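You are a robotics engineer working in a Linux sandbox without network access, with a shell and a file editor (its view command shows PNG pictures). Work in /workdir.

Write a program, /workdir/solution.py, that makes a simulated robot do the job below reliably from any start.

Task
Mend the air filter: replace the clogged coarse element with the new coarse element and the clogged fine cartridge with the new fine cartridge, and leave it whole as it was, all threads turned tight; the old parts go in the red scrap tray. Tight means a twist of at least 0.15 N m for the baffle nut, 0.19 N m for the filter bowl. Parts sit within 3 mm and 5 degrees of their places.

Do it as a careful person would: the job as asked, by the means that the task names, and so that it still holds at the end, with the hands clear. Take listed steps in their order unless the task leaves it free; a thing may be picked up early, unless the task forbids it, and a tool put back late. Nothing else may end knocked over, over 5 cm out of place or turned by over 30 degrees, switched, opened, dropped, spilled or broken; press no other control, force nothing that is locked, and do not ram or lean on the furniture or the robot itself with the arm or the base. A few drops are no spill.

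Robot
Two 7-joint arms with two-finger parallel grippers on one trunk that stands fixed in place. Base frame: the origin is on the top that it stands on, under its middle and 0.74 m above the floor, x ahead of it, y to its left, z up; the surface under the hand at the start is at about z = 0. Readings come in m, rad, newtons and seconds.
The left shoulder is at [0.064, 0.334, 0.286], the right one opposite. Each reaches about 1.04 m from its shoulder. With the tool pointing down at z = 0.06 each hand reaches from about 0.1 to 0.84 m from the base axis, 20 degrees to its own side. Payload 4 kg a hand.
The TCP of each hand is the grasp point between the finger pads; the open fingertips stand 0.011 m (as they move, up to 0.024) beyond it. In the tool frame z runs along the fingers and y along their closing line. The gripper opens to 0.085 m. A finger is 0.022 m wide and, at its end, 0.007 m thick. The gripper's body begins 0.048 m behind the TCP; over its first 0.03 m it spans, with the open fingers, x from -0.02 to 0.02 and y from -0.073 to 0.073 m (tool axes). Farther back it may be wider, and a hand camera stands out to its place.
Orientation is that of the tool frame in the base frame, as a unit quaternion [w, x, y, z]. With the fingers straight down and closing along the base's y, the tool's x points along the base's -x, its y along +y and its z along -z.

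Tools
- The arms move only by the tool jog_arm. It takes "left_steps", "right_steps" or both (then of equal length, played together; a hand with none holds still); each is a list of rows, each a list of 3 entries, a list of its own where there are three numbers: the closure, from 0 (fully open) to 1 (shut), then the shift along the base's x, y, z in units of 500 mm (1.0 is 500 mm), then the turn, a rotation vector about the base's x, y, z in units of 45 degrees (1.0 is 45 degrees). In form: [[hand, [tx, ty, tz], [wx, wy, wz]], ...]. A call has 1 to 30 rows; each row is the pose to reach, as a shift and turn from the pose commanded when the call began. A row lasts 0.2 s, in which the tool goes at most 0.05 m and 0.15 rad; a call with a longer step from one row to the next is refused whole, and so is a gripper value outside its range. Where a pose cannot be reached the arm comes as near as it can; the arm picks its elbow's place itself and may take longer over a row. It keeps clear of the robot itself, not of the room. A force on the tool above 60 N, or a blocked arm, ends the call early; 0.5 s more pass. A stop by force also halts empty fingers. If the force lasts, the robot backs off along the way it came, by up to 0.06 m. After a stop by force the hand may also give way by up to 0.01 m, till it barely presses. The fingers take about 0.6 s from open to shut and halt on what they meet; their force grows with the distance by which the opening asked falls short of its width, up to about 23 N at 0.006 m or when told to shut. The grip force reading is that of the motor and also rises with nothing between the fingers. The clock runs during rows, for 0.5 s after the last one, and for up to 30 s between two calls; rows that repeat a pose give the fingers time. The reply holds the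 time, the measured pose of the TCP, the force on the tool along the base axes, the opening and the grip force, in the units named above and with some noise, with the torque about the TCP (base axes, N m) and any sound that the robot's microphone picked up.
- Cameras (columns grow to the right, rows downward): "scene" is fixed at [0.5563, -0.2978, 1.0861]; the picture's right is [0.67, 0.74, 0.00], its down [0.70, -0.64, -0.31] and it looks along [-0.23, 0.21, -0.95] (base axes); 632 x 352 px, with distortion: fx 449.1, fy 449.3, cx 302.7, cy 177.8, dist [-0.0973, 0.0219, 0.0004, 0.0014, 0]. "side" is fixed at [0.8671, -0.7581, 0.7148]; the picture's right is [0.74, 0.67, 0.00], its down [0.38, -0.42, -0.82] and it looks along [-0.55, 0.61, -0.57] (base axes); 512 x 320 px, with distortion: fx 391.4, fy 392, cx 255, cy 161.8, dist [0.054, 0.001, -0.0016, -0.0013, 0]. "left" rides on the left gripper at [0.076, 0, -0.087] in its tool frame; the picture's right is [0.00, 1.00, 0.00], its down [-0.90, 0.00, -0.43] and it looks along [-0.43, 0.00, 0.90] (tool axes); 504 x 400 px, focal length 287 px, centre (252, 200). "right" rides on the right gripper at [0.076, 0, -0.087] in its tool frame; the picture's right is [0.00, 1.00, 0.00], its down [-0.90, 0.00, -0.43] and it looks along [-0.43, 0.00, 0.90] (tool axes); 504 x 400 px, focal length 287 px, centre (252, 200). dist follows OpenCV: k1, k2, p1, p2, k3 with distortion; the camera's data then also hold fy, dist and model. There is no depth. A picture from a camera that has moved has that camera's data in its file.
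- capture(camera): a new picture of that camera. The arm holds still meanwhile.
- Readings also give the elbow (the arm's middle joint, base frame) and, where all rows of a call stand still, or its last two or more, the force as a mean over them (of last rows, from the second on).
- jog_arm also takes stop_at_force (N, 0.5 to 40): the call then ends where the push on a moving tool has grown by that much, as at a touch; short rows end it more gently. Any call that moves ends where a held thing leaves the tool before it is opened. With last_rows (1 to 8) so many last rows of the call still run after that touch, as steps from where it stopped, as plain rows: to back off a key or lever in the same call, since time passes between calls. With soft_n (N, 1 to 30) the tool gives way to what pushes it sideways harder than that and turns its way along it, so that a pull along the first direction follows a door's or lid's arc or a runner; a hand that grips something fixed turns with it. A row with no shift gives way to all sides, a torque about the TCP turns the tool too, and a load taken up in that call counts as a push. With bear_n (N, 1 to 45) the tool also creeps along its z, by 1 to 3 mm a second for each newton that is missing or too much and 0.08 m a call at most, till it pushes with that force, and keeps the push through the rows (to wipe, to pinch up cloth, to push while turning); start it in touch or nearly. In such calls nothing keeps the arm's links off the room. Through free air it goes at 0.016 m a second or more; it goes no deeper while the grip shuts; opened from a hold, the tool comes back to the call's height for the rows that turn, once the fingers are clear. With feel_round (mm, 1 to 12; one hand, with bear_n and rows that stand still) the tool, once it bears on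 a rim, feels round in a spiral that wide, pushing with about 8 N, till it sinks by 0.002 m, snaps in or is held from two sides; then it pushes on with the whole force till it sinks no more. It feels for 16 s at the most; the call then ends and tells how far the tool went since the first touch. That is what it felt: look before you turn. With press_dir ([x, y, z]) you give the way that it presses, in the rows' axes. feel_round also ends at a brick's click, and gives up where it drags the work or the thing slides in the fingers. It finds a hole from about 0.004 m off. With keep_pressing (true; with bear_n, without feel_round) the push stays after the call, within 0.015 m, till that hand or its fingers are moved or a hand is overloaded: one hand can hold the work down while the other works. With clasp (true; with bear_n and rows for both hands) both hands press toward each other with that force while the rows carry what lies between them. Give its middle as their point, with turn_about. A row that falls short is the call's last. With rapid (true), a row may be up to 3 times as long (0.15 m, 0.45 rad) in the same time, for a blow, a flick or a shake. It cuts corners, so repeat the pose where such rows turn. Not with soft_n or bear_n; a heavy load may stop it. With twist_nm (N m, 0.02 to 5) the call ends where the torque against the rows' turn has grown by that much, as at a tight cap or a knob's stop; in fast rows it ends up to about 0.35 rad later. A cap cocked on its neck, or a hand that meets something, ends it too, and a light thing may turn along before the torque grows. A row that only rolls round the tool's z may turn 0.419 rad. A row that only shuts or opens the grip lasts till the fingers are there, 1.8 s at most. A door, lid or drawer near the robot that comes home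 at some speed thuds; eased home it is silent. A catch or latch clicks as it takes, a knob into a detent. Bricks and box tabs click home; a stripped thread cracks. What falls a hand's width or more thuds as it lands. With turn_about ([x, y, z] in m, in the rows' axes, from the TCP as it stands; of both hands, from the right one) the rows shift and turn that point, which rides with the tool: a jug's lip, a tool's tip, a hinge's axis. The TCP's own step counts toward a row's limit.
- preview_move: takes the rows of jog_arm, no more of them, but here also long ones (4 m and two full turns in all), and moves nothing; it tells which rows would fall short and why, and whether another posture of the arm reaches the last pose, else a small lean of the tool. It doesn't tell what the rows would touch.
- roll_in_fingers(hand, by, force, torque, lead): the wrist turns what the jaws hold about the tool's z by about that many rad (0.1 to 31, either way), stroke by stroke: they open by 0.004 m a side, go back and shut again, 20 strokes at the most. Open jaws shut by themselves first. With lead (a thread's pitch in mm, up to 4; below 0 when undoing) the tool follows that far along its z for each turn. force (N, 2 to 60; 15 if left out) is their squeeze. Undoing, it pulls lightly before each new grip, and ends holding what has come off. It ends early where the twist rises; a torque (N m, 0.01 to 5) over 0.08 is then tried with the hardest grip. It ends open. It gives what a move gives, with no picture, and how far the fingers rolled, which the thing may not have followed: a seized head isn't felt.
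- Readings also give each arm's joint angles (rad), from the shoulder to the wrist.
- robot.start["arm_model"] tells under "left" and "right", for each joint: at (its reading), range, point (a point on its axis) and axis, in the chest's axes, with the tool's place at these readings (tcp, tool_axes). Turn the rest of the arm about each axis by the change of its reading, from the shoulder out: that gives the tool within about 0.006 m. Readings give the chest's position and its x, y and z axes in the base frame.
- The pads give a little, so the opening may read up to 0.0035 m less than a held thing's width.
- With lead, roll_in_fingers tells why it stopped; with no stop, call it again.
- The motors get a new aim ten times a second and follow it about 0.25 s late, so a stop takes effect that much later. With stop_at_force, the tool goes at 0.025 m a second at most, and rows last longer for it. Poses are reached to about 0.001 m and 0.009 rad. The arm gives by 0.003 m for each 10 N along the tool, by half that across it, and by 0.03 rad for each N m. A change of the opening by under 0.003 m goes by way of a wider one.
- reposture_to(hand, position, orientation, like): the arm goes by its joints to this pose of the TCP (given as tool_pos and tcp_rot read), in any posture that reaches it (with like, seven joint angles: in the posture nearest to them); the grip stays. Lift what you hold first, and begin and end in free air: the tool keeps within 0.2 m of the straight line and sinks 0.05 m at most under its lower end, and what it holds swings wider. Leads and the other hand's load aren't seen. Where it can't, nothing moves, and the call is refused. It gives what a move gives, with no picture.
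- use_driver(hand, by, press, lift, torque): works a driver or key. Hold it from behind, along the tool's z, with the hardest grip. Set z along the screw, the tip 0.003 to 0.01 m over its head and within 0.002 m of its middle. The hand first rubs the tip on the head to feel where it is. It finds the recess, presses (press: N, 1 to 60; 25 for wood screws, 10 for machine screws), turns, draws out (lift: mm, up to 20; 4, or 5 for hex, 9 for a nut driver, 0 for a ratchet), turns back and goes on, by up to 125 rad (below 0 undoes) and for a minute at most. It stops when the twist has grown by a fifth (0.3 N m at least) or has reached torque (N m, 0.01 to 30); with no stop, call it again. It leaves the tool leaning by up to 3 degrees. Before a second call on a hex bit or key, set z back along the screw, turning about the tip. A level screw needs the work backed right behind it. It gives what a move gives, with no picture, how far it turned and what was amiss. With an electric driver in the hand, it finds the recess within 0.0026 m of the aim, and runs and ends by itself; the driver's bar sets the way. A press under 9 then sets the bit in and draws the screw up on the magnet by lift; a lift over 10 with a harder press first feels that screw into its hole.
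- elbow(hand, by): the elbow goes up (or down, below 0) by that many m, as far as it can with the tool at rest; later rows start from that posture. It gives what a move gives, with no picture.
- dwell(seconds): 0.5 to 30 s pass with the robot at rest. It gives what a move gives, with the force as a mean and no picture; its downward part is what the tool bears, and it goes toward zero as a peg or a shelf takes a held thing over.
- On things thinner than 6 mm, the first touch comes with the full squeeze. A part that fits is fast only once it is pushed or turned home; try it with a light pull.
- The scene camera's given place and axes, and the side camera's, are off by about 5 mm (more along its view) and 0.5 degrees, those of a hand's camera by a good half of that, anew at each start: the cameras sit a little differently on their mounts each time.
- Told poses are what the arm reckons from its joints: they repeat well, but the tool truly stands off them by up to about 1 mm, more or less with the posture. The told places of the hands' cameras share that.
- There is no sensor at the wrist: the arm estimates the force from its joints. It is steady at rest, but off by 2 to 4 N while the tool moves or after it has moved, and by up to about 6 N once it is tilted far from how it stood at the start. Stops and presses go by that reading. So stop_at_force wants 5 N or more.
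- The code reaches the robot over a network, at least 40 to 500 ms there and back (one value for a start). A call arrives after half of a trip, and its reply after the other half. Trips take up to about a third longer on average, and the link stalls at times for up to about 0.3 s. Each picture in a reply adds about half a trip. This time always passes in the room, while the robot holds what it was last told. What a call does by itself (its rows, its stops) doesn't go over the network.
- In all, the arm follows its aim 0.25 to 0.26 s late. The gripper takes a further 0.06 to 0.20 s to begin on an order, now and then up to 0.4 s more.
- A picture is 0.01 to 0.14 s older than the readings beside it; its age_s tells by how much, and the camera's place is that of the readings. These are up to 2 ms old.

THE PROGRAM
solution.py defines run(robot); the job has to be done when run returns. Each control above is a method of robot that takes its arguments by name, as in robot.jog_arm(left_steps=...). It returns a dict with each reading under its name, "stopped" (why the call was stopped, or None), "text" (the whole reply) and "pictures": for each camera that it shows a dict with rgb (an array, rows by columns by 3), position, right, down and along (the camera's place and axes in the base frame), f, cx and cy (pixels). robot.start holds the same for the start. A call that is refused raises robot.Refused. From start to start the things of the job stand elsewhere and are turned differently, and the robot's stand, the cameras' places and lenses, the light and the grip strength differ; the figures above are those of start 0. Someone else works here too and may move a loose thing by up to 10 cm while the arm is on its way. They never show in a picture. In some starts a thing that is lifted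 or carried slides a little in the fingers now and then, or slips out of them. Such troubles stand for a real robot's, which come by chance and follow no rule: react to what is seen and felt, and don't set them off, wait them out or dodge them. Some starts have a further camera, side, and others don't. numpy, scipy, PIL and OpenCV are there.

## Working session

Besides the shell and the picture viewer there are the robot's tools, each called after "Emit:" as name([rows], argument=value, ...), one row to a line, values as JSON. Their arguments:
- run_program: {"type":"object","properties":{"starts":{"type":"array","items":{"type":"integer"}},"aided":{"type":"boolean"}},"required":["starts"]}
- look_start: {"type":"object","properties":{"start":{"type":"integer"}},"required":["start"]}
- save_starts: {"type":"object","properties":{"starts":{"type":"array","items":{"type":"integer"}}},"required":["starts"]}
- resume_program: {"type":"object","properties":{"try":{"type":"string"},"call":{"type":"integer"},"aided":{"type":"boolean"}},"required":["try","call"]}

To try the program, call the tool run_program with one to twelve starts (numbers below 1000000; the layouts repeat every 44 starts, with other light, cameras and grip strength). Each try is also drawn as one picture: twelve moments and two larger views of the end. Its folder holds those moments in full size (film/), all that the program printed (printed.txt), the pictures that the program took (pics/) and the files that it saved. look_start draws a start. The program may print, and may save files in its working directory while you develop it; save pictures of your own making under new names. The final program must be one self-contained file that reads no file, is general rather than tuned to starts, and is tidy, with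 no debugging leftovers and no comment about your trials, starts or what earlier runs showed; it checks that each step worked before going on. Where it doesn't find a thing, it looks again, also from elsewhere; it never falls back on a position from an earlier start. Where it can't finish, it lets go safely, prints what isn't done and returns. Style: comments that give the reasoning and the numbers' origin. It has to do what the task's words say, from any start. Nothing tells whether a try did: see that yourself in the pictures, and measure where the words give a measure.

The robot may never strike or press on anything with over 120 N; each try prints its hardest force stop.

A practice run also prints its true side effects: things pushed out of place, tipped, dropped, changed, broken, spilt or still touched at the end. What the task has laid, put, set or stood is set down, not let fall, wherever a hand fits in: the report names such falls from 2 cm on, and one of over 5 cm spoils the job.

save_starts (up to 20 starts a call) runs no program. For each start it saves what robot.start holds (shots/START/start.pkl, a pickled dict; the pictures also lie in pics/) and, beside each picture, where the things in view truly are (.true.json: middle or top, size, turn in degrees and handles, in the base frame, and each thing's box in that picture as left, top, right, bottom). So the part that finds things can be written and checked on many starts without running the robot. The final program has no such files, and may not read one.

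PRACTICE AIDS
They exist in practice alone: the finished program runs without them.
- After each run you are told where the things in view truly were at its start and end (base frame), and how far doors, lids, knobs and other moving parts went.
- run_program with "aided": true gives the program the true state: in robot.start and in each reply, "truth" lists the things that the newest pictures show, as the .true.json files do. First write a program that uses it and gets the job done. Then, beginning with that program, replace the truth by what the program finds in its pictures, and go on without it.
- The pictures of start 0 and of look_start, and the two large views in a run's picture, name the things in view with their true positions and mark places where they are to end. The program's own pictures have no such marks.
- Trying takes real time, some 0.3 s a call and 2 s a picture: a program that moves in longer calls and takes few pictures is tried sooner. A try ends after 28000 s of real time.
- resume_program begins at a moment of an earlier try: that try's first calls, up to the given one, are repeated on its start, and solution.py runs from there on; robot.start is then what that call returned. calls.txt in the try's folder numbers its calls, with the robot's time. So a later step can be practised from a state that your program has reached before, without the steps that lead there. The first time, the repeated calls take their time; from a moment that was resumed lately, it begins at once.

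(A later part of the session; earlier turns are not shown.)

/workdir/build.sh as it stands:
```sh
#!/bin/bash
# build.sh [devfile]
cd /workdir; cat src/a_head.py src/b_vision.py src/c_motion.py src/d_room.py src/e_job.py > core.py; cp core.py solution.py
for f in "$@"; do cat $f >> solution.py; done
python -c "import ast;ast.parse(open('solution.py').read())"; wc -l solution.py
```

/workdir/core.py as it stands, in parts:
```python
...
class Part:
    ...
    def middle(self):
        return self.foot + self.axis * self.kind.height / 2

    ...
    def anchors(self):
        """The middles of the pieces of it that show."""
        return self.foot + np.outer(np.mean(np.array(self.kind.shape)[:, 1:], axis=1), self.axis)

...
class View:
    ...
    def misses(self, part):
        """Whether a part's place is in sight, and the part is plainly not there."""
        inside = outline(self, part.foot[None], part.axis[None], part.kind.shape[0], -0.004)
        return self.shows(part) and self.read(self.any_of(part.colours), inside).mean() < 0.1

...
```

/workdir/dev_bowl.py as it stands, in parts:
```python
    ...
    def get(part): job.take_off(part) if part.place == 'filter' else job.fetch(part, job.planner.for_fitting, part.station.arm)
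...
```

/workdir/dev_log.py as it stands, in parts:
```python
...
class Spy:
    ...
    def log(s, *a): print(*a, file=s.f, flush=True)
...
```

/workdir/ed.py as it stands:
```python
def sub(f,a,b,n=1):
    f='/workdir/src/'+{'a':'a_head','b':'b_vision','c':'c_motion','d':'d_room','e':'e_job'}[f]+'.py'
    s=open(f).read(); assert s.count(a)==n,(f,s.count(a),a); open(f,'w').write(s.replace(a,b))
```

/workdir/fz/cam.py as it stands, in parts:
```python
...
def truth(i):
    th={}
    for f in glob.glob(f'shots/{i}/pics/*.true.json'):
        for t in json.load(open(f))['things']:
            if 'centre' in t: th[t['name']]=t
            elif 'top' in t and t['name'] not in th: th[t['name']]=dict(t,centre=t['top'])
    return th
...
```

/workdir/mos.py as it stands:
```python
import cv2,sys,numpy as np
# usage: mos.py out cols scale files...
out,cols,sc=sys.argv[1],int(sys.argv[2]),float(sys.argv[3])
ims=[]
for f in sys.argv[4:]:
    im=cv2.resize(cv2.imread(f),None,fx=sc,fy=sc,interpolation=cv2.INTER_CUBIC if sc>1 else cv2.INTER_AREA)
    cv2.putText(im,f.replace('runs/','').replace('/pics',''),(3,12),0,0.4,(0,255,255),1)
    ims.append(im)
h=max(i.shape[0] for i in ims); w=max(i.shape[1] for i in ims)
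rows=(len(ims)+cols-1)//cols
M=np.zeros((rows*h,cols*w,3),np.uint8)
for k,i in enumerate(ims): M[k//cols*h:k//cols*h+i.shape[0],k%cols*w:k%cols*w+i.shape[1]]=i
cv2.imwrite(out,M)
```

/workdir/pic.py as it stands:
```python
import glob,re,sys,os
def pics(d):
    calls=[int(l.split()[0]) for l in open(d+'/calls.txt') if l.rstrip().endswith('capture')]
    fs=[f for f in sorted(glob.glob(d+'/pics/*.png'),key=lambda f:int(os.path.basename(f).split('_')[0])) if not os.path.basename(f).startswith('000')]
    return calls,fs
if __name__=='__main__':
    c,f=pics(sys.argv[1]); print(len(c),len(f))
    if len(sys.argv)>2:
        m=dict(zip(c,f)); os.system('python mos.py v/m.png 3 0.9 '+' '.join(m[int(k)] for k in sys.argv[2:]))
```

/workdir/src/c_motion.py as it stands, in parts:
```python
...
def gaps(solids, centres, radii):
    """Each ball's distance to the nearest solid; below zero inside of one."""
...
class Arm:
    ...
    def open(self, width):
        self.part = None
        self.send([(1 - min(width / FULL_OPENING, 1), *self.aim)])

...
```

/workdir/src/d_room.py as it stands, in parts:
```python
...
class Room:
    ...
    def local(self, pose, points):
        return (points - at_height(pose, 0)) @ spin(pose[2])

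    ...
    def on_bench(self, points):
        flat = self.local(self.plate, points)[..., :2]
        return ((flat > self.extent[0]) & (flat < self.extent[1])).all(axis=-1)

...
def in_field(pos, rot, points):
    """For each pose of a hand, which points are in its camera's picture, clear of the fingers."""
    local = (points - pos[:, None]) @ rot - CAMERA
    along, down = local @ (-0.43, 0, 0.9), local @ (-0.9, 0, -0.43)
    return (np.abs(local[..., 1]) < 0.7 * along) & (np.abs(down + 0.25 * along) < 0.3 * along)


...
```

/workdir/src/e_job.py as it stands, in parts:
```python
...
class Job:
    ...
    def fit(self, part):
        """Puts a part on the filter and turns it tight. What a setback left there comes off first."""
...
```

View /workdir/v/m.png

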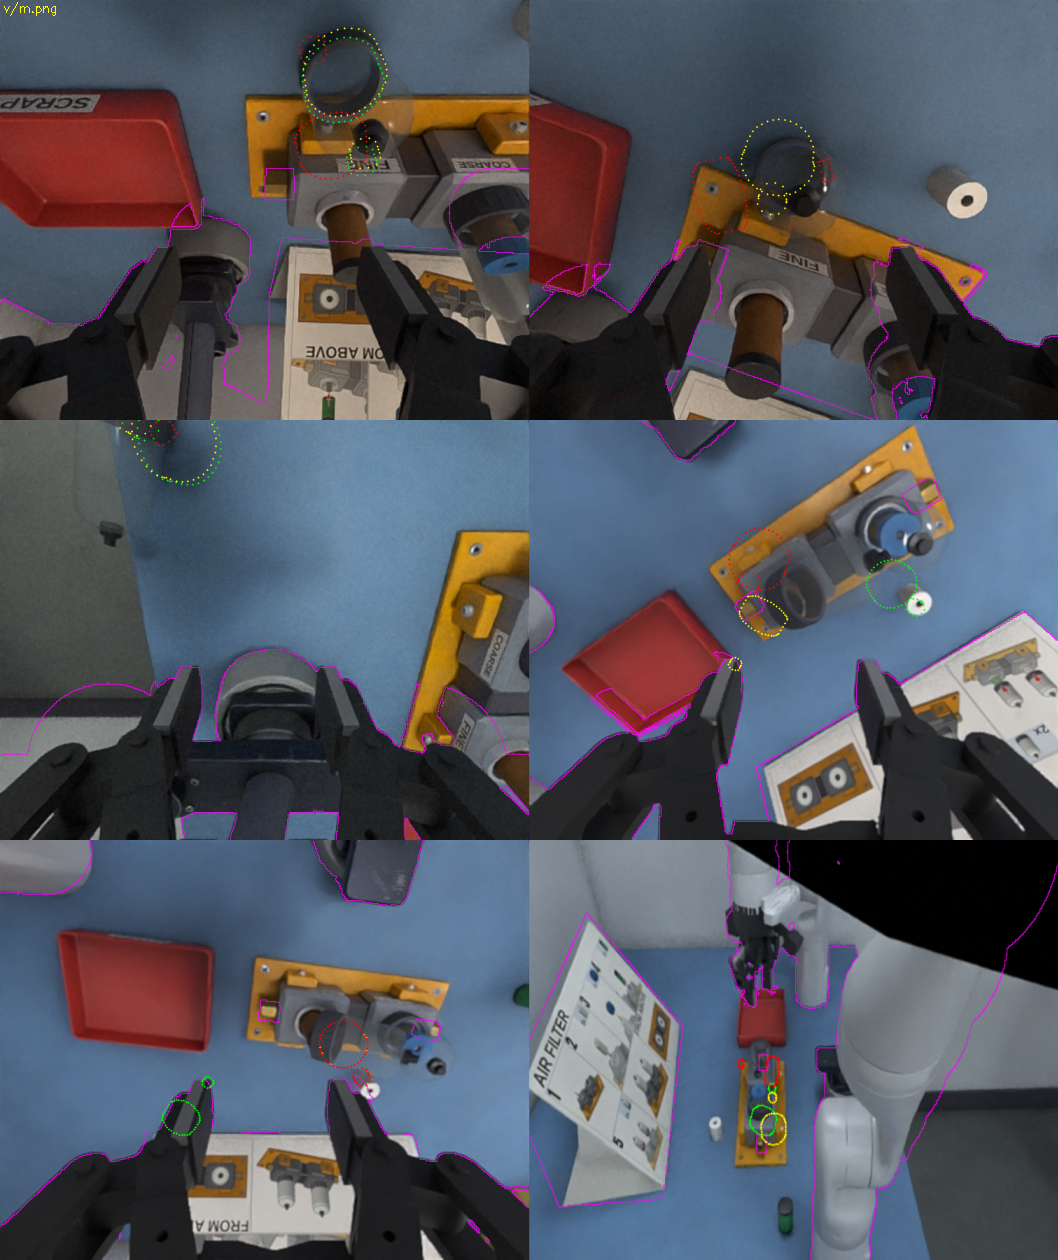

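```bash
cd /workdir && python - <<'E'
from ed import sub
sub('e','''            if (gaps(fixtures, fit.middle, 0) < min(kind.radius, kind.height / 2) - 0.008
                    or not room.on_bench(fit.anchors[0])):
                continue
''','''            if (gaps(fixtures, fit.middle, 0) < min(kind.radius, kind.height / 2) - 0.008
                    or not room.on_bench(fit.middle) or room.under_leaflet(fit.anchors).any()):
                continue
''')
sub('d','''    def raster(self, height):
''','''    def under_leaflet(self, points):
        if self.leaflet is None:
            return np.zeros(len(points), bool)
        return (np.abs(self.local(self.leaflet, points)[:, :2] - (0, 0.1)) < (0.2, 0.08)).all(axis=1)

    def raster(self, height):
''')
sub('d','''        useful = np.flatnonzero(in_field(pos, rot, part.middle[None])[:, 0])
''','''        useful = np.flatnonzero(in_field(pos, rot, part.anchors).all(axis=1))
''')
sub('a','''    def turn_over(self):
''','''    def lose(self):
        """Notes that it is not where, or not as, it seemed to be."""
        self.misses.append(self.middle)
        self.place = "lost"

    def turn_over(self):
''')
sub('e','''                part.misses.append(part.middle)
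                part.place = "lost"
                return False
''','''                part.lose()
                return False
''')
sub('e','''                part.place = "lost"     # it may not be just where it is thought to be
''','''                part.lose()
''')
sub('e','''                part.misses.append(part.middle)
                part.place = "lost"
            elif not''','''                part.lose()
            elif not''')
E
./build.sh dev_log.py dev_drop.py >/dev/null; python t_one.py 43_start2304/051 43_start2304/080 43_start2304/082 43_start2304/050
```

```text
43_start2304/051 near True misses 0 ([0.432, -0.163, 0.025], 92) time 0.0 0.5 14
  0.83 [ 0.433 -0.165  0.026] [-0.99  0.17  0.  ] [0.23 0.72 1.   0.65 0.87 1.  ]
  0.51 [ 0.407 -0.17   0.047] [0. 0. 1.] [0.07 0.25 1.   0.37 0.67 1.  ]
  0.51 [ 0.407 -0.17   0.047] [0. 0. 1.] [0.07 0.25 1.   0.37 0.67 1.  ]
43_start2304/080 near True misses 0 ([0.432, -0.163, 0.025], 92) time 0.0 0.6 8
  0.43 [-0.026 -0.373  0.026] [0.93 0.37 0.  ] [0.06 0.58 1.   0.2  0.56 1.  ]
  0.19 [ 0.041 -0.226  0.026] [-0.1  1.   0. ] [0.12 0.17 0.23 0.17 0.24 0.5 ]
  0.19 [-0.051 -0.29   0.047] [0. 0. 1.] [0.02 0.34 1.   0.27 0.86 1.  ]
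43_start2304/082 near 0.0 misses 0 ([0.432, -0.163, 0.025], 92) time 0.0 1.7 37
  0.74 [ 0.43  -0.159  0.026] [-0.98  0.18  0.  ] [0.33 0.78 1.   0.9  1.   1.  ]
  0.55 [ 0.059 -0.623  0.026] [-0.17 -0.99  0.  ] [0.26 0.47 0.39 0.41 0.74 0.69]
  0.53 [0.005 0.385 0.026] [-0.06 -1.    0.  ] [0.24 0.78 0.77 0.48 0.76 0.94]
43_start2304/050 near 0.0 misses 0 ([0.432, -0.163, 0.025], 92) time 0.0 1.7 44
  0.81 [ 0.426 -0.163  0.026] [-0.98  0.19  0.  ] [0.64 0.83 1.   0.89 0.99 1.  ]
  0.81 [ 0.425 -0.162  0.026] [-0.98  0.2   0.  ] [0.63 0.83 1.   0.88 0.99 1.  ]
  0.63 [-0.116 -0.706  0.033] [ 0.16  0.97 -0.2 ] [0.5  0.85 1.   0.84 0.74 1.  ]
```

```bash
cd /workdir && ./build.sh dev_log.py
```

```text
2300 solution.py
```

Emit:
run_program(starts=[3036,3037,3038,3039,3040,3041,3042,3043,3044,3045,3046,3047])

```text
start 3036: the program ran to its end; ended at 820 s after 266 calls; force stops 0; side effects: none; picture: runs/044_start3036/film.png
truly, at the start (base frame, m): new coarse element middle [0.127, 0.036, 0.017], turned 44.0 degrees; new fine cartridge middle [0.232, -0.195, 0.028], turned -66.0 degrees; baffle nut middle [0.318, -0.1, 0.102], turned 0.0 degrees; filter bowl middle [0.318, -0.1, 0.109], turned 0.0 degrees; filter bowl middle [0.422, -0.1, 0.109], turned 0.0 degrees; clogged coarse element middle [0.318, -0.1, 0.079], turned 0.0 degrees; clogged fine cartridge middle [0.422, -0.1, 0.09], turned 0.0 degrees; red scrap tray top [0.63, -0.095, 0.004], turned 0.0 degrees; filter leaflet middle [0.405, 0.147, 0.133], turned -6.0 degrees
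truly, at the end (base frame, m): new coarse element middle [0.318, -0.1, 0.079], turned 0.0 degrees; new fine cartridge middle [0.422, -0.1, 0.09], turned -122.0 degrees; baffle nut middle [0.318, -0.1, 0.102], turned 5.0 degrees; filter bowl middle [0.318, -0.1, 0.109], turned -34.0 degrees; filter bowl middle [0.422, -0.1, 0.109], turned 57.0 degrees; clogged coarse element middle [0.609, -0.096, 0.021], turned -11.0 degrees; clogged fine cartridge middle [0.674, -0.096, 0.032], turned -67.0 degrees; red scrap tray top [0.63, -0.095, 0.004], turned 0.0 degrees; filter leaflet middle [0.405, 0.147, 0.133], turned -6.0 degrees; red scrap tray middle [0.63, -0.095, 0.018], turned 0.0 degrees
Both inserts are replaced, all threads are tight, the old parts are in the tray.
t 820 calls 266

start 3037: the program ran to its end; ended at 944 s after 314 calls; force stops 0; side effects: none; picture: runs/044_start3037/film.png
truly, at the start (base frame, m): new coarse element middle [0.09, 0.148, 0.017], turned -34.0 degrees; new fine cartridge middle [0.107, 0.258, 0.028], turned 112.0 degrees; baffle nut middle [0.2, -0.018, 0.102], turned -90.0 degrees; filter bowl middle [0.2, -0.018, 0.109], turned -90.0 degrees; filter bowl middle [0.2, -0.122, 0.109], turned -90.0 degrees; clogged coarse element middle [0.2, -0.018, 0.079], turned -90.0 degrees; clogged fine cartridge middle [0.2, -0.122, 0.09], turned -90.0 degrees; red scrap tray top [0.205, -0.33, 0.004], turned -90.0 degrees; filter leaflet middle [0.488, -0.097, 0.133], turned -87.0 degrees; red scrap tray middle [0.205, -0.33, 0.018], turned -90.0 degrees
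truly, at the end (base frame, m): new coarse element middle [0.199, -0.017, 0.079], turned -76.0 degrees; new fine cartridge middle [0.2, -0.122, 0.09], turned 128.0 degrees; baffle nut middle [0.2, -0.018, 0.102], turned -140.0 degrees; filter bowl middle [0.2, -0.018, 0.109], turned -26.0 degrees; filter bowl middle [0.2, -0.122, 0.109], turned 112.0 degrees; clogged coarse element middle [0.208, -0.309, 0.021], turned -90.0 degrees; clogged fine cartridge middle [0.205, -0.364, 0.032], turned -169.0 degrees; red scrap tray top [0.205, -0.33, 0.004], turned -90.0 degrees; filter leaflet middle [0.502, -0.096, 0.133], turned -84.0 degrees; red scrap tray middle [0.205, -0.33, 0.018], turned -90.0 degrees
Both inserts are replaced, all threads are tight, the old parts are in the tray.
t 944 calls 314

start 3038: the program ran to its end; ended at 816 s after 280 calls; force stops 0; side effects: none; picture: runs/044_start3038/film.png
truly, at the start (base frame, m): new coarse element middle [0.3, 0.085, 0.017], turned -27.0 degrees; new fine cartridge middle [0.148, 0.262, 0.028], turned -126.0 degrees; baffle nut middle [0.2, 0.082, 0.102], turned -90.0 degrees; filter bowl middle [0.2, 0.082, 0.109], turned -90.0 degrees; filter bowl middle [0.2, -0.022, 0.109], turned -90.0 degrees; clogged coarse element middle [0.2, 0.082, 0.079], turned -90.0 degrees; clogged fine cartridge middle [0.2, -0.022, 0.09], turned -90.0 degrees; red scrap tray top [0.205, -0.23, 0.004], turned -90.0 degrees; filter leaflet middle [0.512, -0.007, 0.133], turned -83.0 degrees; red scrap tray middle [0.205, -0.23, 0.018], turned -90.0 degrees
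truly, at the end (base frame, m): new coarse element middle [0.199, 0.083, 0.079], turned -28.0 degrees; new fine cartridge middle [0.2, -0.023, 0.09], turned -107.0 degrees; baffle nut middle [0.2, 0.082, 0.102], turned -47.0 degrees; filter bowl middle [0.2, 0.082, 0.109], turned -86.0 degrees; filter bowl middle [0.2, -0.022, 0.109], turned 25.0 degrees; clogged coarse element middle [0.207, -0.214, 0.021], turned -168.0 degrees; clogged fine cartridge middle [0.203, -0.177, 0.032], turned -114.0 degrees; red scrap tray top [0.205, -0.23, 0.004], turned -90.0 degrees; filter leaflet middle [0.512, -0.007, 0.133], turned -83.0 degrees; red scrap tray middle [0.205, -0.23, 0.018], turned -90.0 degrees
Setback: the baffle nut slipped out of the fingers
Both inserts are replaced, all threads are tight, the old parts are in the tray.
t 816 calls 280

start 3039: the program ran to its end; ended at 954 s after 365 calls; force stops 0; side effects: none; picture: runs/044_start3039/film.png
truly, at the start (base frame, m): new coarse element middle [0.284, 0.215, 0.017], turned 7.0 degrees; new fine cartridge middle [0.196, 0.144, 0.028], turned -71.0 degrees; baffle nut middle [0.2, -0.018, 0.102], turned -90.0 degrees; filter bowl middle [0.2, -0.018, 0.109], turned -90.0 degrees; filter bowl middle [0.2, -0.122, 0.109], turned -90.0 degrees; clogged coarse element middle [0.2, -0.018, 0.079], turned -90.0 degrees; clogged fine cartridge middle [0.2, -0.122, 0.09], turned -90.0 degrees; red scrap tray top [0.205, -0.33, 0.004], turned -90.0 degrees; filter leaflet middle [0.489, -0.104, 0.133], turned -103.0 degrees; red scrap tray middle [0.205, -0.33, 0.018], turned -90.0 degrees
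truly, at the end (base frame, m): new coarse element middle [0.2, -0.018, 0.079], turned -87.0 degrees; new fine cartridge middle [0.201, -0.122, 0.09], turned -79.0 degrees; baffle nut middle [0.2, -0.018, 0.102], turned 165.0 degrees; filter bowl middle [0.2, -0.018, 0.109], turned -20.0 degrees; filter bowl middle [0.2, -0.122, 0.109], turned 136.0 degrees; clogged coarse element middle [0.21, -0.313, 0.021], turned -101.0 degrees; clogged fine cartridge middle [0.208, -0.356, 0.032], turned -146.0 degrees; red scrap tray top [0.205, -0.33, 0.004], turned -90.0 degrees; filter leaflet middle [0.489, -0.104, 0.133], turned -103.0 degrees; red scrap tray middle [0.205, -0.33, 0.018], turned -90.0 degrees
Setback: the new element slipped out of the fingers
Setback: the baffle nut slipped out of the fingers
Both inserts are replaced, all threads are tight, the old parts are in the tray.
t 954 calls 365

start 3040: the program ran to its end; ended at 847 s after 248 calls; force stops 0; side effects: none; picture: runs/044_start3040/film.png
truly, at the start (base frame, m): new coarse element middle [0.103, 0.139, 0.017], turned 14.0 degrees; new fine cartridge middle [0.203, 0.284, 0.028], turned -131.0 degrees; baffle nut middle [0.2, 0.132, 0.102], turned -90.0 degrees; filter bowl middle [0.2, 0.132, 0.109], turned -90.0 degrees; filter bowl middle [0.2, 0.028, 0.109], turned -90.0 degrees; clogged coarse element middle [0.2, 0.132, 0.079], turned -90.0 degrees; clogged fine cartridge middle [0.2, 0.028, 0.09], turned -90.0 degrees; red scrap tray top [0.205, -0.18, 0.004], turned -90.0 degrees; filter leaflet middle [0.5, 0.216, 0.133], turned -94.0 degrees; parts bin middle [0.6, 0.54, 0.063], turned -87.0 degrees
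truly, at the end (base frame, m): new coarse element middle [0.201, 0.132, 0.079], turned -11.0 degrees; new fine cartridge middle [0.2, 0.028, 0.09], turned -120.0 degrees; baffle nut middle [0.2, 0.132, 0.102], turned -95.0 degrees; filter bowl middle [0.2, 0.132, 0.109], turned -30.0 degrees; filter bowl middle [0.2, 0.028, 0.109], turned 105.0 degrees; clogged coarse element middle [0.223, -0.139, 0.021], turned -157.0 degrees; clogged fine cartridge middle [0.203, -0.204, 0.032], turned -158.0 degrees; red scrap tray top [0.205, -0.18, 0.004], turned -90.0 degrees; filter leaflet middle [0.5, 0.216, 0.133], turned -94.0 degrees; red scrap tray middle [0.205, -0.18, 0.018], turned -90.0 degrees
Both inserts are replaced, all threads are tight, the old parts are in the tray.
t 847 calls 248

start 3041: the program ran to its end; ended at 848 s after 290 calls; force stops 0; side effects: none; picture: runs/044_start3041/film.png
truly, at the start (base frame, m): new coarse element middle [0.1, -0.225, 0.017], turned -110.0 degrees; new fine cartridge middle [0.318, 0.043, 0.028], turned 80.0 degrees; baffle nut middle [0.318, -0.1, 0.102], turned 0.0 degrees; filter bowl middle [0.318, -0.1, 0.109], turned 0.0 degrees; filter bowl middle [0.422, -0.1, 0.109], turned 0.0 degrees; clogged coarse element middle [0.318, -0.1, 0.079], turned 0.0 degrees; clogged fine cartridge middle [0.422, -0.1, 0.09], turned 0.0 degrees; red scrap tray top [0.63, -0.095, 0.004], turned 0.0 degrees; red scrap tray middle [0.63, -0.095, 0.018], turned 0.0 degrees; filter leaflet middle [0.37, 0.248, 0.133], turned 13.0 degrees
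truly, at the end (base frame, m): new coarse element middle [0.318, -0.1, 0.079], turned -155.0 degrees; new fine cartridge middle [0.422, -0.1, 0.09], turned 80.0 degrees; baffle nut middle [0.318, -0.1, 0.102], turned 49.0 degrees; filter bowl middle [0.318, -0.1, 0.109], turned 23.0 degrees; filter bowl middle [0.422, -0.1, 0.109], turned 176.0 degrees; clogged coarse element middle [0.607, -0.093, 0.021], turned 3.0 degrees; clogged fine cartridge middle [0.669, -0.095, 0.032], turned -67.0 degrees; red scrap tray top [0.63, -0.095, 0.004], turned 0.0 degrees; filter leaflet middle [0.37, 0.248, 0.133], turned 13.0 degrees; red scrap tray middle [0.63, -0.095, 0.018], turned 0.0 degrees
Both inserts are replaced, all threads are tight, the old parts are in the tray.
t 848 calls 290

start 3042: the program ran to its end; ended at 939 s after 339 calls; force stops 0; side effects: none; picture: runs/044_start3042/film.png
truly, at the start (base frame, m): new coarse element middle [0.196, 0.358, 0.017], turned 126.0 degrees; new fine cartridge middle [0.166, 0.246, 0.028], turned 106.0 degrees; baffle nut middle [0.15, 0.132, 0.102], turned -90.0 degrees; filter bowl middle [0.15, 0.132, 0.109], turned -90.0 degrees; filter bowl middle [0.15, 0.028, 0.109], turned -90.0 degrees; clogged coarse element middle [0.15, 0.132, 0.079], turned -90.0 degrees; clogged fine cartridge middle [0.15, 0.028, 0.09], turned -90.0 degrees; red scrap tray top [0.155, -0.18, 0.004], turned -90.0 degrees; filter leaflet middle [0.456, 0.124, 0.133], turned -82.0 degrees; parts bin middle [0.55, 0.54, 0.063], turned -87.0 degrees
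truly, at the end (base frame, m): new coarse element middle [0.15, 0.133, 0.079], turned -164.0 degrees; new fine cartridge middle [0.149, 0.028, 0.09], turned 161.0 degrees; baffle nut middle [0.15, 0.132, 0.102], turned -153.0 degrees; filter bowl middle [0.15, 0.132, 0.109], turned -2.0 degrees; filter bowl middle [0.15, 0.028, 0.109], turned 71.0 degrees; clogged coarse element middle [0.177, -0.115, 0.021], turned -104.0 degrees; clogged fine cartridge middle [0.152, -0.163, 0.032], turned -123.0 degrees; red scrap tray top [0.155, -0.18, 0.004], turned -90.0 degrees; filter leaflet middle [0.456, 0.124, 0.133], turned -82.0 degrees; red scrap tray middle [0.155, -0.18, 0.018], turned -90.0 degrees
Setback: the new cartridge slipped out of the fingers
Both inserts are replaced, all threads are tight, the old parts are in the tray.
t 939 calls 339

start 3043: the program ran to its end; ended at 864 s after 315 calls; force stops 0; side effects: none; picture: runs/044_start3043/film.png
truly, at the start (base frame, m): new coarse element middle [0.184, -0.017, 0.017], turned 53.0 degrees; new fine cartridge middle [0.04, -0.166, 0.028], turned -70.0 degrees; baffle nut middle [0.318, -0.1, 0.102], turned 0.0 degrees; filter bowl middle [0.318, -0.1, 0.109], turned 0.0 degrees; filter bowl middle [0.422, -0.1, 0.109], turned 0.0 degrees; clogged coarse element middle [0.318, -0.1, 0.079], turned 0.0 degrees; clogged fine cartridge middle [0.422, -0.1, 0.09], turned 0.0 degrees; red scrap tray top [0.63, -0.095, 0.004], turned 0.0 degrees; filter leaflet middle [0.452, 0.125, 0.133], turned -9.0 degrees
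truly, at the end (base frame, m): new coarse element middle [0.317, -0.101, 0.079], turned 55.0 degrees; new fine cartridge middle [0.422, -0.1, 0.09], turned -146.0 degrees; baffle nut middle [0.318, -0.1, 0.102], turned 64.0 degrees; filter bowl middle [0.318, -0.1, 0.109], turned 27.0 degrees; filter bowl middle [0.422, -0.1, 0.109], turned 156.0 degrees; clogged coarse element middle [0.612, -0.096, 0.021], turned 1.0 degrees; clogged fine cartridge middle [0.669, -0.096, 0.032], turned -78.0 degrees; red scrap tray top [0.63, -0.095, 0.004], turned 0.0 degrees; filter leaflet middle [0.452, 0.125, 0.133], turned -9.0 degrees; red scrap tray middle [0.63, -0.095, 0.018], turned 0.0 degrees
Both inserts are replaced, all threads are tight, the old parts are in the tray.
t 864 calls 315

start 3044: the program ran to its end; ended at 743 s after 256 calls; force stops 0; side effects: none; picture: runs/044_start3044/film.png
truly, at the start (base frame, m): new coarse element middle [0.281, 0.034, 0.017], turned 154.0 degrees; new fine cartridge middle [0.198, 0.247, 0.028], turned -96.0 degrees; baffle nut middle [0.15, 0.132, 0.102], turned -90.0 degrees; filter bowl middle [0.15, 0.132, 0.109], turned -90.0 degrees; filter bowl middle [0.15, 0.028, 0.109], turned -90.0 degrees; clogged coarse element middle [0.15, 0.132, 0.079], turned -90.0 degrees; clogged fine cartridge middle [0.15, 0.028, 0.09], turned -90.0 degrees; red scrap tray top [0.155, -0.18, 0.004], turned -90.0 degrees; filter leaflet middle [0.478, 0.042, 0.133], turned -82.0 degrees; parts bin middle [0.55, 0.54, 0.063], turned -87.0 degrees; red scrap tray middle [0.155, -0.18, 0.018], turned -90.0 degrees
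truly, at the end (base frame, m): new coarse element middle [0.15, 0.132, 0.079], turned 143.0 degrees; new fine cartridge middle [0.151, 0.028, 0.09], turned -74.0 degrees; baffle nut middle [0.15, 0.132, 0.102], turned -139.0 degrees; filter bowl middle [0.15, 0.132, 0.109], turned -6.0 degrees; filter bowl middle [0.15, 0.028, 0.109], turned 35.0 degrees; clogged coarse element middle [0.153, -0.158, 0.021], turned -148.0 degrees; clogged fine cartridge middle [0.16, -0.124, 0.032], turned -113.0 degrees; red scrap tray top [0.155, -0.18, 0.004], turned -90.0 degrees; filter leaflet middle [0.478, 0.042, 0.133], turned -82.0 degrees; red scrap tray middle [0.155, -0.18, 0.018], turned -90.0 degrees
Both inserts are replaced, all threads are tight, the old parts are in the tray.
t 743 calls 256

start 3045: the program ran to its end; ended at 891 s after 281 calls; force stops 0; side effects: none; picture: runs/044_start3045/film.png
truly, at the start (base frame, m): new coarse element middle [0.213, 0.015, 0.017], turned -92.0 degrees; new fine cartridge middle [0.268, -0.226, 0.028], turned -82.0 degrees; baffle nut middle [0.318, -0.1, 0.102], turned 0.0 degrees; filter bowl middle [0.318, -0.1, 0.109], turned 0.0 degrees; filter bowl middle [0.422, -0.1, 0.109], turned 0.0 degrees; clogged coarse element middle [0.318, -0.1, 0.079], turned 0.0 degrees; clogged fine cartridge middle [0.422, -0.1, 0.09], turned 0.0 degrees; red scrap tray top [0.63, -0.095, 0.004], turned 0.0 degrees; filter leaflet middle [0.489, 0.127, 0.133], turned -2.0 degrees
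truly, at the end (base frame, m): new coarse element middle [0.319, -0.1, 0.079], turned -149.0 degrees; new fine cartridge middle [0.422, -0.101, 0.09], turned -98.0 degrees; baffle nut middle [0.318, -0.1, 0.102], turned 45.0 degrees; filter bowl middle [0.318, -0.1, 0.109], turned 28.0 degrees; filter bowl middle [0.422, -0.1, 0.109], turned 114.0 degrees; clogged coarse element middle [0.606, -0.096, 0.021], turned -11.0 degrees; clogged fine cartridge middle [0.671, -0.093, 0.032], turned -90.0 degrees; red scrap tray top [0.63, -0.095, 0.004], turned 0.0 degrees; filter leaflet middle [0.489, 0.127, 0.133], turned -2.0 degrees; red scrap tray middle [0.63, -0.095, 0.018], turned 0.0 degrees
Both inserts are replaced, all threads are tight, the old parts are in the tray.
t 891 calls 281

start 3046: the program ran to its end; ended at 868 s after 274 calls; force stops 0; side effects: none; picture: runs/044_start3046/film.png
truly, at the start (base frame, m): new coarse element middle [0.105, 0.089, 0.017], turned -35.0 degrees; new fine cartridge middle [0.003, 0.146, 0.028], turned 89.0 degrees; baffle nut middle [0.2, 0.082, 0.102], turned -90.0 degrees; filter bowl middle [0.2, 0.082, 0.109], turned -90.0 degrees; filter bowl middle [0.2, -0.022, 0.109], turned -90.0 degrees; clogged coarse element middle [0.2, 0.082, 0.079], turned -90.0 degrees; clogged fine cartridge middle [0.2, -0.022, 0.09], turned -90.0 degrees; red scrap tray top [0.205, -0.23, 0.004], turned -90.0 degrees; filter leaflet middle [0.49, -0.062, 0.133], turned -102.0 degrees
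truly, at the end (base frame, m): new coarse element middle [0.2, 0.082, 0.079], turned -46.0 degrees; new fine cartridge middle [0.199, -0.022, 0.09], turned 67.0 degrees; baffle nut middle [0.2, 0.082, 0.102], turned -71.0 degrees; filter bowl middle [0.2, 0.082, 0.109], turned 10.0 degrees; filter bowl middle [0.2, -0.022, 0.109], turned 57.0 degrees; clogged coarse element middle [0.199, -0.196, 0.021], turned -100.0 degrees; clogged fine cartridge middle [0.232, -0.205, 0.032], turned -169.0 degrees; red scrap tray top [0.205, -0.23, 0.004], turned -90.0 degrees; filter leaflet middle [0.49, -0.062, 0.133], turned -102.0 degrees; red scrap tray middle [0.205, -0.23, 0.018], turned -90.0 degrees
Both inserts are replaced, all threads are tight, the old parts are in the tray.
t 868 calls 274

start 3047: the program ran to its end; ended at 771 s after 271 calls; force stops 0; side effects: none; picture: runs/044_start3047/film.png
truly, at the start (base frame, m): new coarse element middle [0.497, -0.24, 0.017], turned 164.0 degrees; new fine cartridge middle [0.111, -0.045, 0.028], turned -153.0 degrees; baffle nut middle [0.318, -0.1, 0.102], turned 0.0 degrees; filter bowl middle [0.318, -0.1, 0.109], turned 0.0 degrees; filter bowl middle [0.422, -0.1, 0.109], turned 0.0 degrees; clogged coarse element middle [0.318, -0.1, 0.079], turned 0.0 degrees; clogged fine cartridge middle [0.422, -0.1, 0.09], turned 0.0 degrees; red scrap tray top [0.63, -0.095, 0.004], turned 0.0 degrees; filter leaflet middle [0.442, 0.173, 0.133], turned 16.0 degrees; red scrap tray middle [0.63, -0.095, 0.018], turned 0.0 degrees
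truly, at the end (base frame, m): new coarse element middle [0.318, -0.1, 0.079], turned -150.0 degrees; new fine cartridge middle [0.422, -0.1, 0.09], turned -119.0 degrees; baffle nut middle [0.318, -0.1, 0.102], turned -36.0 degrees; filter bowl middle [0.318, -0.1, 0.109], turned 35.0 degrees; filter bowl middle [0.422, -0.1, 0.109], turned 158.0 degrees; clogged coarse element middle [0.611, -0.098, 0.021], turned -11.0 degrees; clogged fine cartridge middle [0.672, -0.096, 0.032], turned -90.0 degrees; red scrap tray top [0.63, -0.095, 0.004], turned 0.0 degrees; filter leaflet middle [0.442, 0.173, 0.133], turned 16.0 degrees; red scrap tray middle [0.63, -0.095, 0.018], turned 0.0 degrees
Setback: the fingers shut to 0.000 m, not on the new element
Both inserts are replaced, all threads are tight, the old parts are in the tray.
t 771 calls 271
```

```bash
cd /workdir; grep ROOM runs/044_start3037/log.txt | cut -c1-260; grep -v "SPOT\|capture" runs/044_start3037/log.txt | awk '/p\(/{s=$0; sub(/.*p\(/,"",s); split(s,a," "); if (a[1]>0.29) print}' | cut -c1-170 | head -40; grep -n -B14 -A12 "SETBACK" runs/044_start3047/log.txt | cut -c1-160
```

```text
   ROOM plate [ 0.2005 -0.0703  4.7229] coarse [ 0.1999 -0.0183  0.    ] tray [ 0.20845152 -0.32488836  1.56329633] leaf [ 0.39891964 -0.10656664  4.76348106] bin [0.6008545  0.38476686 1.64282925] 0.6947478 [[-0.6, -0.32], [0.6, 0.53]]
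   ROOM plate [ 0.2035 -0.0713  4.7182] coarse [ 0.2032 -0.0193  0.    ] tray [ 0.21230174 -0.33639786  1.58829633] leaf [ 0.63696215 -0.18157743  5.55754356] bin [0.6008545  0.38476686 1.64282925] 0.6947478 [[-0.6, -0.32], [0.6, 0.53]]
  1    5.0 open<approach<prepare cpu4 l p(0.3666 0.0839 0.3958) y0.00 tl0.000 o0.0663 F(-0 0 0) T0.03 q3 -0.07 q7 2.45 n1
  2    7.5 reposture<drive<go<make_way r:repo p(0.3463 -0.4122 0.3503) y-0.94 tl0.216 o0.0851 F(1 0 -1) T-0.11 q3 -1.03 q7 2.15 dq 0.57 0.25 dt 2.4 off 0.04
 24   87.4 reposture<drive<go<travel l:repo p(0.3400 0.1203 0.1189) y2.75 tl0.003 o0.0488 F(-1 -1 1) T-0.02 q3 -0.01 q7 -0.24 dq 0.44 0.10 dt 2.3 off 0.01
 25   88.7 glide<drive<go<travel l p(0.3397 0.1200 0.1194) y2.75 tl0.006 o0.0488 F(-0 -1 1) T-0.02 q3 -0.01 q7 -0.26 n1
 27   90.5 drive<go<travel<set_down l p(0.3396 0.1199 0.1194) y2.75 tl0.004 o0.0488 F(-0 -1 0) T-0.04 q3 -0.01 q7 -0.26 n1
 28   94.5 feel_to<probe<lower<touch_down l p(0.3401 0.1199 0.0544) y2.75 tl0.004 o0.0488 F(-2 -0 2) T0.19 q3 -0.01 q7 -0.26 n4 STOP stopped in row 4 (left hand): the for
 29   95.7 open<let_go<touch_down<set_down l p(0.3402 0.1198 0.0543) y2.75 tl0.004 o0.0647 F(-1 -1 1) T0.19 q3 -0.01 q7 -0.26 n1
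 30   97.0 glide<let_go<touch_down<set_down l p(0.3401 0.1192 0.1194) y2.75 tl0.006 o0.0647 F(-2 -1 1) T0.03 q3 -0.01 q7 -0.26 n2
 31   98.3 open<approach<take_off<remove l p(0.3400 0.1197 0.1187) y2.76 tl0.004 o0.0488 F(-2 -1 -0) T0.05 q3 -0.01 q7 -0.27 n1
 50  215.2 drive<go<make_way<travel r p(0.4240 -0.5399 0.4403) y-2.07 tl0.010 o0.0851 F(2 -3 0) T0.00 q3 -0.34 q7 1.51 n9
 54  227.4 drive<go<travel<set_down l p(0.2944 -0.0475 0.2217) y3.06 tl0.006 o0.0304 F(-1 -0 1) T0.06 q3 0.13 q7 -0.87 n21
 55  230.3 drive<go<travel<set_down l p(0.3397 0.0004 0.0911) y-3.14 tl0.004 o0.0304 F(-2 -1 1) T0.03 q3 0.13 q7 -0.76 n10
 57  232.8 drive<go<travel<set_down l p(0.3408 -0.0001 0.0914) y2.75 tl0.002 o0.0304 F(-2 -1 1) T0.10 q3 0.02 q7 -0.45 n4
 58  236.8 feel_to<probe<lower<touch_down l p(0.3402 -0.0001 0.0265) y2.75 tl0.002 o0.0304 F(-2 0 1) T0.17 q3 0.02 q7 -0.45 n4 STOP stopped in row 4 (left hand): the forc
 59  238.1 open<let_go<touch_down<set_down l p(0.3403 -0.0001 0.0264) y2.75 tl0.000 o0.0465 F(-2 0 0) T0.15 q3 0.02 q7 -0.45 n1
 60  239.3 glide<let_go<touch_down<set_down l p(0.3402 -0.0001 0.0925) y2.75 tl0.004 o0.0465 F(-2 -1 1) T-0.02 q3 0.02 q7 -0.46 n2
 76  273.9 reposture<drive<go<make_way l:repo p(0.4508 -0.1396 0.2668) y3.08 tl0.004 o0.0422 F(-2 -1 2) T0.07 q3 -0.05 q7 -0.83 dq 0.46 0.25 dt 2.2 off 0.00
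 77  276.2 reposture<drive<go<make_way l:repo p(0.5692 0.1090 0.3350) y-2.48 tl0.003 o0.0422 F(-1 -0 1) T0.09 q3 -0.02 q7 -1.08 dq 0.46 0.25 dt 2.3 off 0.01
 78  278.6 reposture<drive<go<make_way l:repo p(0.5502 0.3588 0.3933) y-1.74 tl0.008 o0.0422 F(-1 0 0) T0.04 q3 -0.00 q7 -1.34 dq 0.46 0.26 dt 2.4 off 0.02
 79  281.0 reposture<drive<go<make_way l:repo p(0.4230 0.5401 0.4398) y-1.01 tl0.006 o0.0422 F(-2 -1 2) T0.13 q3 0.04 q7 -1.59 dq 0.45 0.25 dt 2.4 off 0.04
 80  282.1 glide<drive<go<make_way l p(0.4250 0.5394 0.4405) y-1.01 tl0.006 o0.0422 F(-1 0 0) T0.14 q3 0.04 q7 -1.60 n1
 81  283.1 glide<drive<go<make_way l p(0.4234 0.5401 0.4404) y-1.01 tl0.008 o0.0422 F(-1 1 1) T0.13 q3 0.04 q7 -1.59 n1
 82  285.6 reposture<drive<go<travel r:repo p(0.2943 -0.4724 0.3988) y-2.18 tl0.006 o0.0485 F(1 -0 1) T-0.04 q3 -0.02 q7 1.52 dq 0.53 0.10 dt 2.5 off 0.01
 83  288.1 reposture<drive<go<travel r:repo p(0.4006 -0.3427 0.3459) y-1.77 tl0.008 o0.0479 F(0 -2 0) T0.02 q3 -0.03 q7 1.42 dq 0.49 0.10 dt 2.5 off 0.01
 84  290.5 reposture<drive<go<travel r:repo p(0.4140 -0.1495 0.2839) y-1.35 tl0.006 o0.0485 F(2 -2 -0) T-0.14 q3 -0.01 q7 1.32 dq 0.53 0.10 dt 2.4 off 0.01
 85  293.1 reposture<drive<go<travel r:repo p(0.3067 0.0378 0.2120) y-0.94 tl0.004 o0.0479 F(1 -2 -0) T-0.08 q3 0.01 q7 1.23 dq 0.53 0.08 dt 2.6 off 0.02
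 95  317.0 drive<go<travel<set_down r p(0.3399 -0.1204 0.1050) y-1.57 tl0.006 o0.0257 F(-1 -1 0) T-0.11 q3 0.27 q7 1.13 n21
 97  318.8 drive<go<travel<set_down r p(0.3399 -0.1205 0.1049) y-1.57 tl0.002 o0.0257 F(-0 -1 0) T-0.14 q3 0.27 q7 1.13 n1
 98  322.7 feel_to<probe<lower<touch_down r p(0.3395 -0.1206 0.0400) y-1.57 tl0.002 o0.0257 F(0 -1 2) T-0.09 q3 0.18 q7 1.19 n4 STOP stopped in row 4 (right hand): the fo
 99  324.1 open<let_go<touch_down<set_down r p(0.3395 -0.1204 0.0399) y-1.57 tl0.002 o0.0422 F(0 -1 2) T-0.07 q3 0.18 q7 1.19 n1
100  325.4 glide<let_go<touch_down<set_down r p(0.3403 -0.1200 0.1054) y-1.57 tl0.003 o0.0422 F(0 -0 -2) T-0.08 q3 0.25 q7 1.11 n2
102  330.1 reposture<drive<go<make_way r:repo p(0.4007 -0.2636 0.1890) y-1.88 tl0.063 o0.0422 F(-1 -0 -2) T-0.15 q3 0.16 q7 1.23 dq 0.56 0.12 dt 2.4 off 0.03
103  332.5 reposture<drive<go<make_way r:repo p(0.3690 -0.4217 0.2774) y-2.19 tl0.075 o0.0422 F(0 0 -1) T-0.14 q3 0.17 q7 1.37 dq 0.47 0.13 dt 2.4 off 0.05
107  340.8 reposture<drive<go<travel l:repo p(0.3976 0.6321 0.3986) y-0.81 tl0.023 o0.0505 F(-1 -0 1) T0.01 q3 0.27 q7 -1.53 dq 0.50 0.03 dt 2.3 off 0.03
108  343.3 reposture<drive<go<travel l:repo p(0.5381 0.4017 0.3549) y-1.39 tl0.026 o0.0505 F(-1 1 0) T0.03 q3 0.20 q7 -1.55 dq 0.53 0.02 dt 2.5 off 0.00
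109  345.6 reposture<drive<go<travel l:repo p(0.5216 0.1173 0.3103) y-1.97 tl0.027 o0.0505 F(-2 0 0) T0.09 q3 0.09 q7 -1.58 dq 0.51 0.03 dt 2.3 off 0.01
110  348.1 reposture<drive<go<travel l:repo p(0.3392 -0.1206 0.2653) y-2.55 tl0.002 o0.0505 F(-2 0 -1) T0.05 q3 -0.01 q7 -1.60 dq 0.51 0.02 dt 2.5 off 0.01
111  350.2 reposture<drive<go<travel l:repo p(0.3395 -0.1201 0.1348) y-2.55 tl0.002 o0.0505 F(-1 -0 1) T0.04 q3 -0.00 q7 -1.60 dq 0.35 0.00 dt 2.1 off 0.00
112  351.2 glide<drive<go<travel l p(0.3395 -0.1200 0.1352) y-2.55 tl0.002 o0.0505 F(-1 -0 0) T0.02 q3 -0.00 q7 -1.60 n1
114  353.0 drive<go<travel<approach l p(0.3362 -0.1144 0.1348) y-2.55 tl0.002 o0.0505 F(-1 0 -1) T0.05 q3 -0.00 q7 -1.60 n1
81- 71  240.2 drive<go<travel<set_down r p(0.6109 -0.0968 0.0988) y-2.36 tl0.002 o0.0260 F(0 -3 -0) T-0.12 q3 0.38 q7 0.60 n1
82- 72  243.5 feel_to<probe<lower<touch_down r p(0.6111 -0.0968 0.0444) y-2.36 tl0.002 o0.0260 F(1 -0 1) T-0.06 q3 0.35 q7 0.61 n4 STOP stopped in row 4 (right 
83- 73  244.8 open<let_go<touch_down<set_down r p(0.6111 -0.0967 0.0444) y-2.36 tl0.002 o0.0416 F(0 -1 1) T-0.15 q3 0.35 q7 0.61 n1
84- 74  245.8 glide<let_go<touch_down<set_down r p(0.6103 -0.0971 0.0984) y-2.36 tl0.002 o0.0416 F(2 -2 -1) T-0.18 q3 0.36 q7 0.59 n2
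85- 75  245.8 capture<look<scrap capture {'camera': 'right'}
86-   SPOT clogged element True [ 0.6148 -0.1006  0.021 ] [0. 0. 1.] err None
87-STEP fit ['new element']
88- 76  247.4 open<approach<fetch<fit r p(0.6106 -0.0971 0.0986) y-2.36 tl0.002 o0.0497 F(1 -1 -0) T-0.17 q3 0.36 q7 0.59 n1
89- 77  249.4 drive<go<travel<approach r p(0.4966 -0.2442 0.1356) y-1.96 tl0.003 o0.0497 F(0 -0 1) T-0.18 q3 0.27 q7 1.16 n6
90- 78  249.4 capture<look<look_around<fetch capture {'camera': 'right'}
91-   SPOT new element True [ 0.5019 -0.2409  0.017 ] [0. 0. 1.] err None
92- 79  251.2 drive<go<travel<approach r p(0.5016 -0.2415 0.1349) y-1.57 tl0.000 o0.0497 F(-2 -2 -2) T-0.17 q3 0.16 q7 1.48 n4
93- 80  255.7 feel_to<descend<grasp<fetch r p(0.5015 -0.2402 0.0401) y-1.57 tl0.003 o0.0497 F(2 -2 0) T-0.09 q3 0.14 q7 1.52 n3
94- 81  257.3 shut<grasp<fetch<fit r p(0.5015 -0.2402 0.0402) y-1.57 tl0.003 o0.0000 F(1 -1 -0) T-0.12 q3 0.14 q7 1.52 n1
95:SETBACK the fingers shut to 0.000 m, not on the new element
96-RECOVER
97- 82  258.5 open<recover<recover r p(0.5015 -0.2413 0.0401) y-1.57 tl0.003 o0.0497 F(2 -1 -0) T-0.11 q3 0.14 q7 1.52 n1
98- 83  262.7 feel_to<back_out<recover<recover r p(0.5017 -0.2410 0.1301) y-1.57 tl0.003 o0.0497 F(1 -0 -1) T-0.23 q3 0.15 q7 1.47 n3
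99- 84  263.8 drive<go<travel<approach r p(0.5023 -0.2407 0.1353) y-1.37 tl0.000 o0.0497 F(1 -2 -0) T-0.17 q3 0.13 q7 1.65 n2
100- 85  263.8 capture<look<look_around<fetch capture {'camera': 'right'}
101-   SPOT new element True [ 0.4141 -0.2184  0.017 ] [0. 0. 1.] err None
102- 86  266.5 drive<go<travel<approach r p(0.4141 -0.2188 0.1350) y-2.16 tl0.004 o0.0497 F(0 -1 1) T-0.01 q3 0.32 q7 0.85 n8
103- 87  266.5 capture<look<look_around<fetch capture {'camera': 'right'}
104-   SPOT new element True [ 0.4139 -0.2229  0.017 ] [0. 0. 1.] err None
105- 88  267.6 drive<go<travel<approach r p(0.4137 -0.2231 0.1346) y-2.16 tl0.004 o0.0497 F(0 1 0) T-0.12 q3 0.32 q7 0.87 n1
106- 89  272.0 feel_to<descend<grasp<fetch r p(0.4138 -0.2224 0.0395) y-2.16 tl0.004 o0.0497 F(1 -1 -1) T-0.02 q3 0.23 q7 0.97 n3
107- 90  273.7 shut<grasp<fetch<fit r p(0.4138 -0.2223 0.0397) y-2.16 tl0.004 o0.0255 F(0 -1 -0) T-0.05 q3 0.23 q7 0.97 n1
```

View /workdir/runs/044_start3037/film.png

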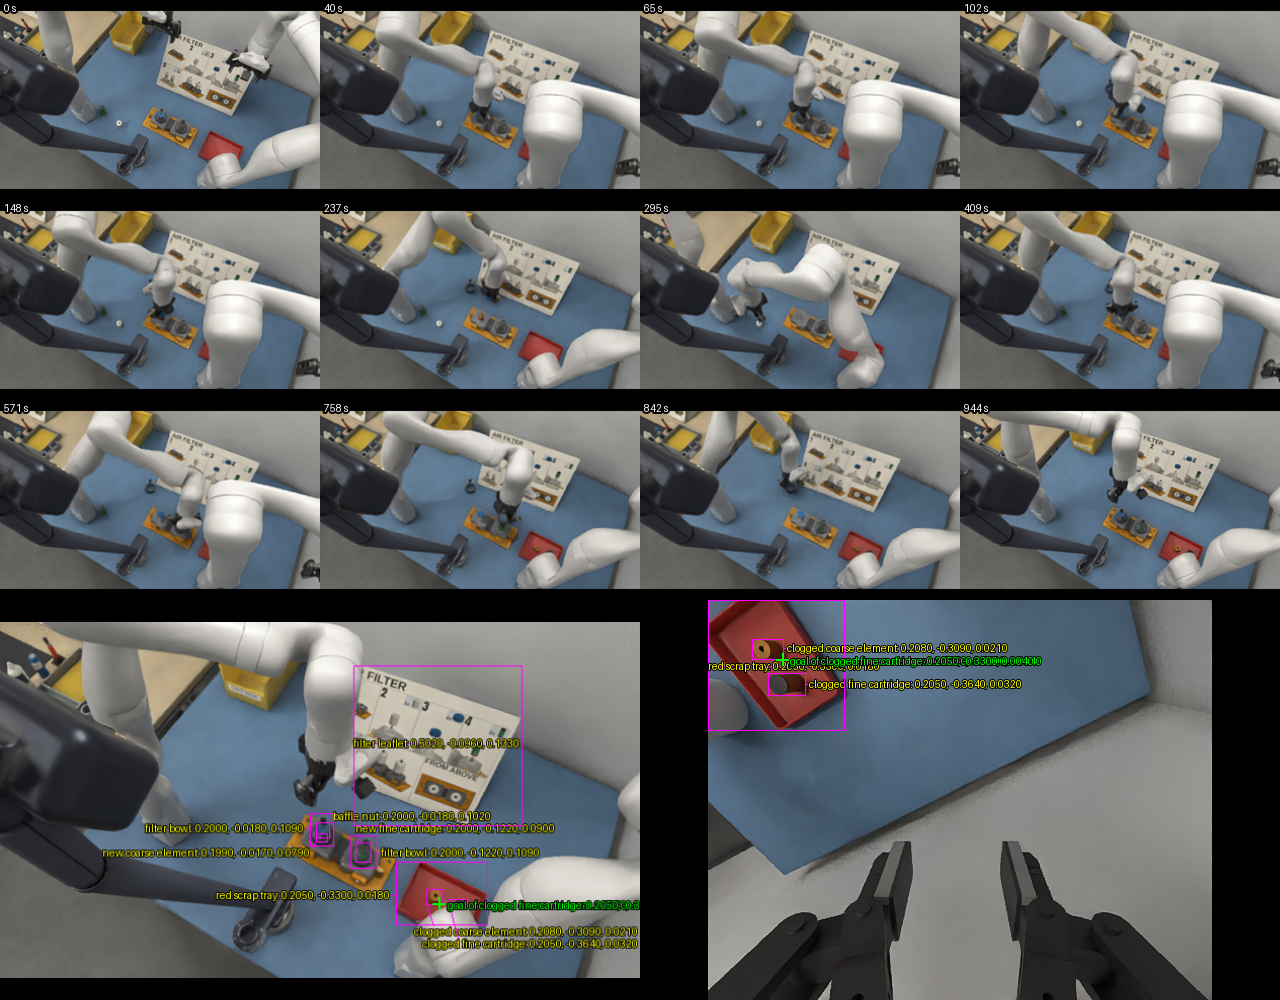

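```bash
cd /workdir && cat > t_leaf.py <<'E'
import glob,re,sys,numpy as np,cam
T={}
for i in range(48):
    t=cam.truth(i).get('filter leaflet')
    if t: T[i%44]=t
print(len(T))
for f in sorted(glob.glob('runs/0[234]*/log.txt')):
    lay=int(f.split('start')[1].split('/')[0])%44
    if lay not in T: continue
    t=T[lay]; a=np.radians(t['yaw']); edge=np.array(t['centre'][:2])-0.09*np.array([-np.sin(a),np.cos(a)]); out=[]
    for l in open(f):
        m=re.search(r'ROOM.*leaf (None|\[([^\]]*)\])',l)
        if m:
            if m.group(1)=='None': out.append((999,999)); continue
            p=np.array(m.group(2).split(),float); out.append((int(1000*np.linalg.norm(p[:2]-edge)),int(np.degrees((p[2]-a+np.pi)%(2*np.pi)-np.pi))))
    if out and max(o[0] for o in out)>28: print(f,lay,out)
    n=globals().get('n',0)+bool(out)
print(n,'logs')
E
python t_leaf.py; python pic.py runs/044_start3037; ls runs/044_start3037/pics | head -20 | tr '\n' ' '
```

```text
43
runs/024_start1027/log.txt 15 [(2, 0), (257, -42)]
runs/028_start28/log.txt 28 [(1, 0), (93, 11)]
runs/044_start3037/log.txt 1 [(4, 0), (251, 45)]
runs/044_start3040/log.txt 4 [(4, 0), (302, -43)]
runs/044_start3044/log.txt 8 [(8, 0), (41, 0)]
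105 logs
20 20
000_left.json 000_left.png 000_right.json 000_right.png 000_scene.json 000_scene.png 000_side.json 000_side.png 009_scene.json 009_scene.png 010_side.json 010_side.png 011_left.json 011_left.png 038_left.json 038_left.png 079_left.json 079_left.png 082_left.json 082_left.png 
```

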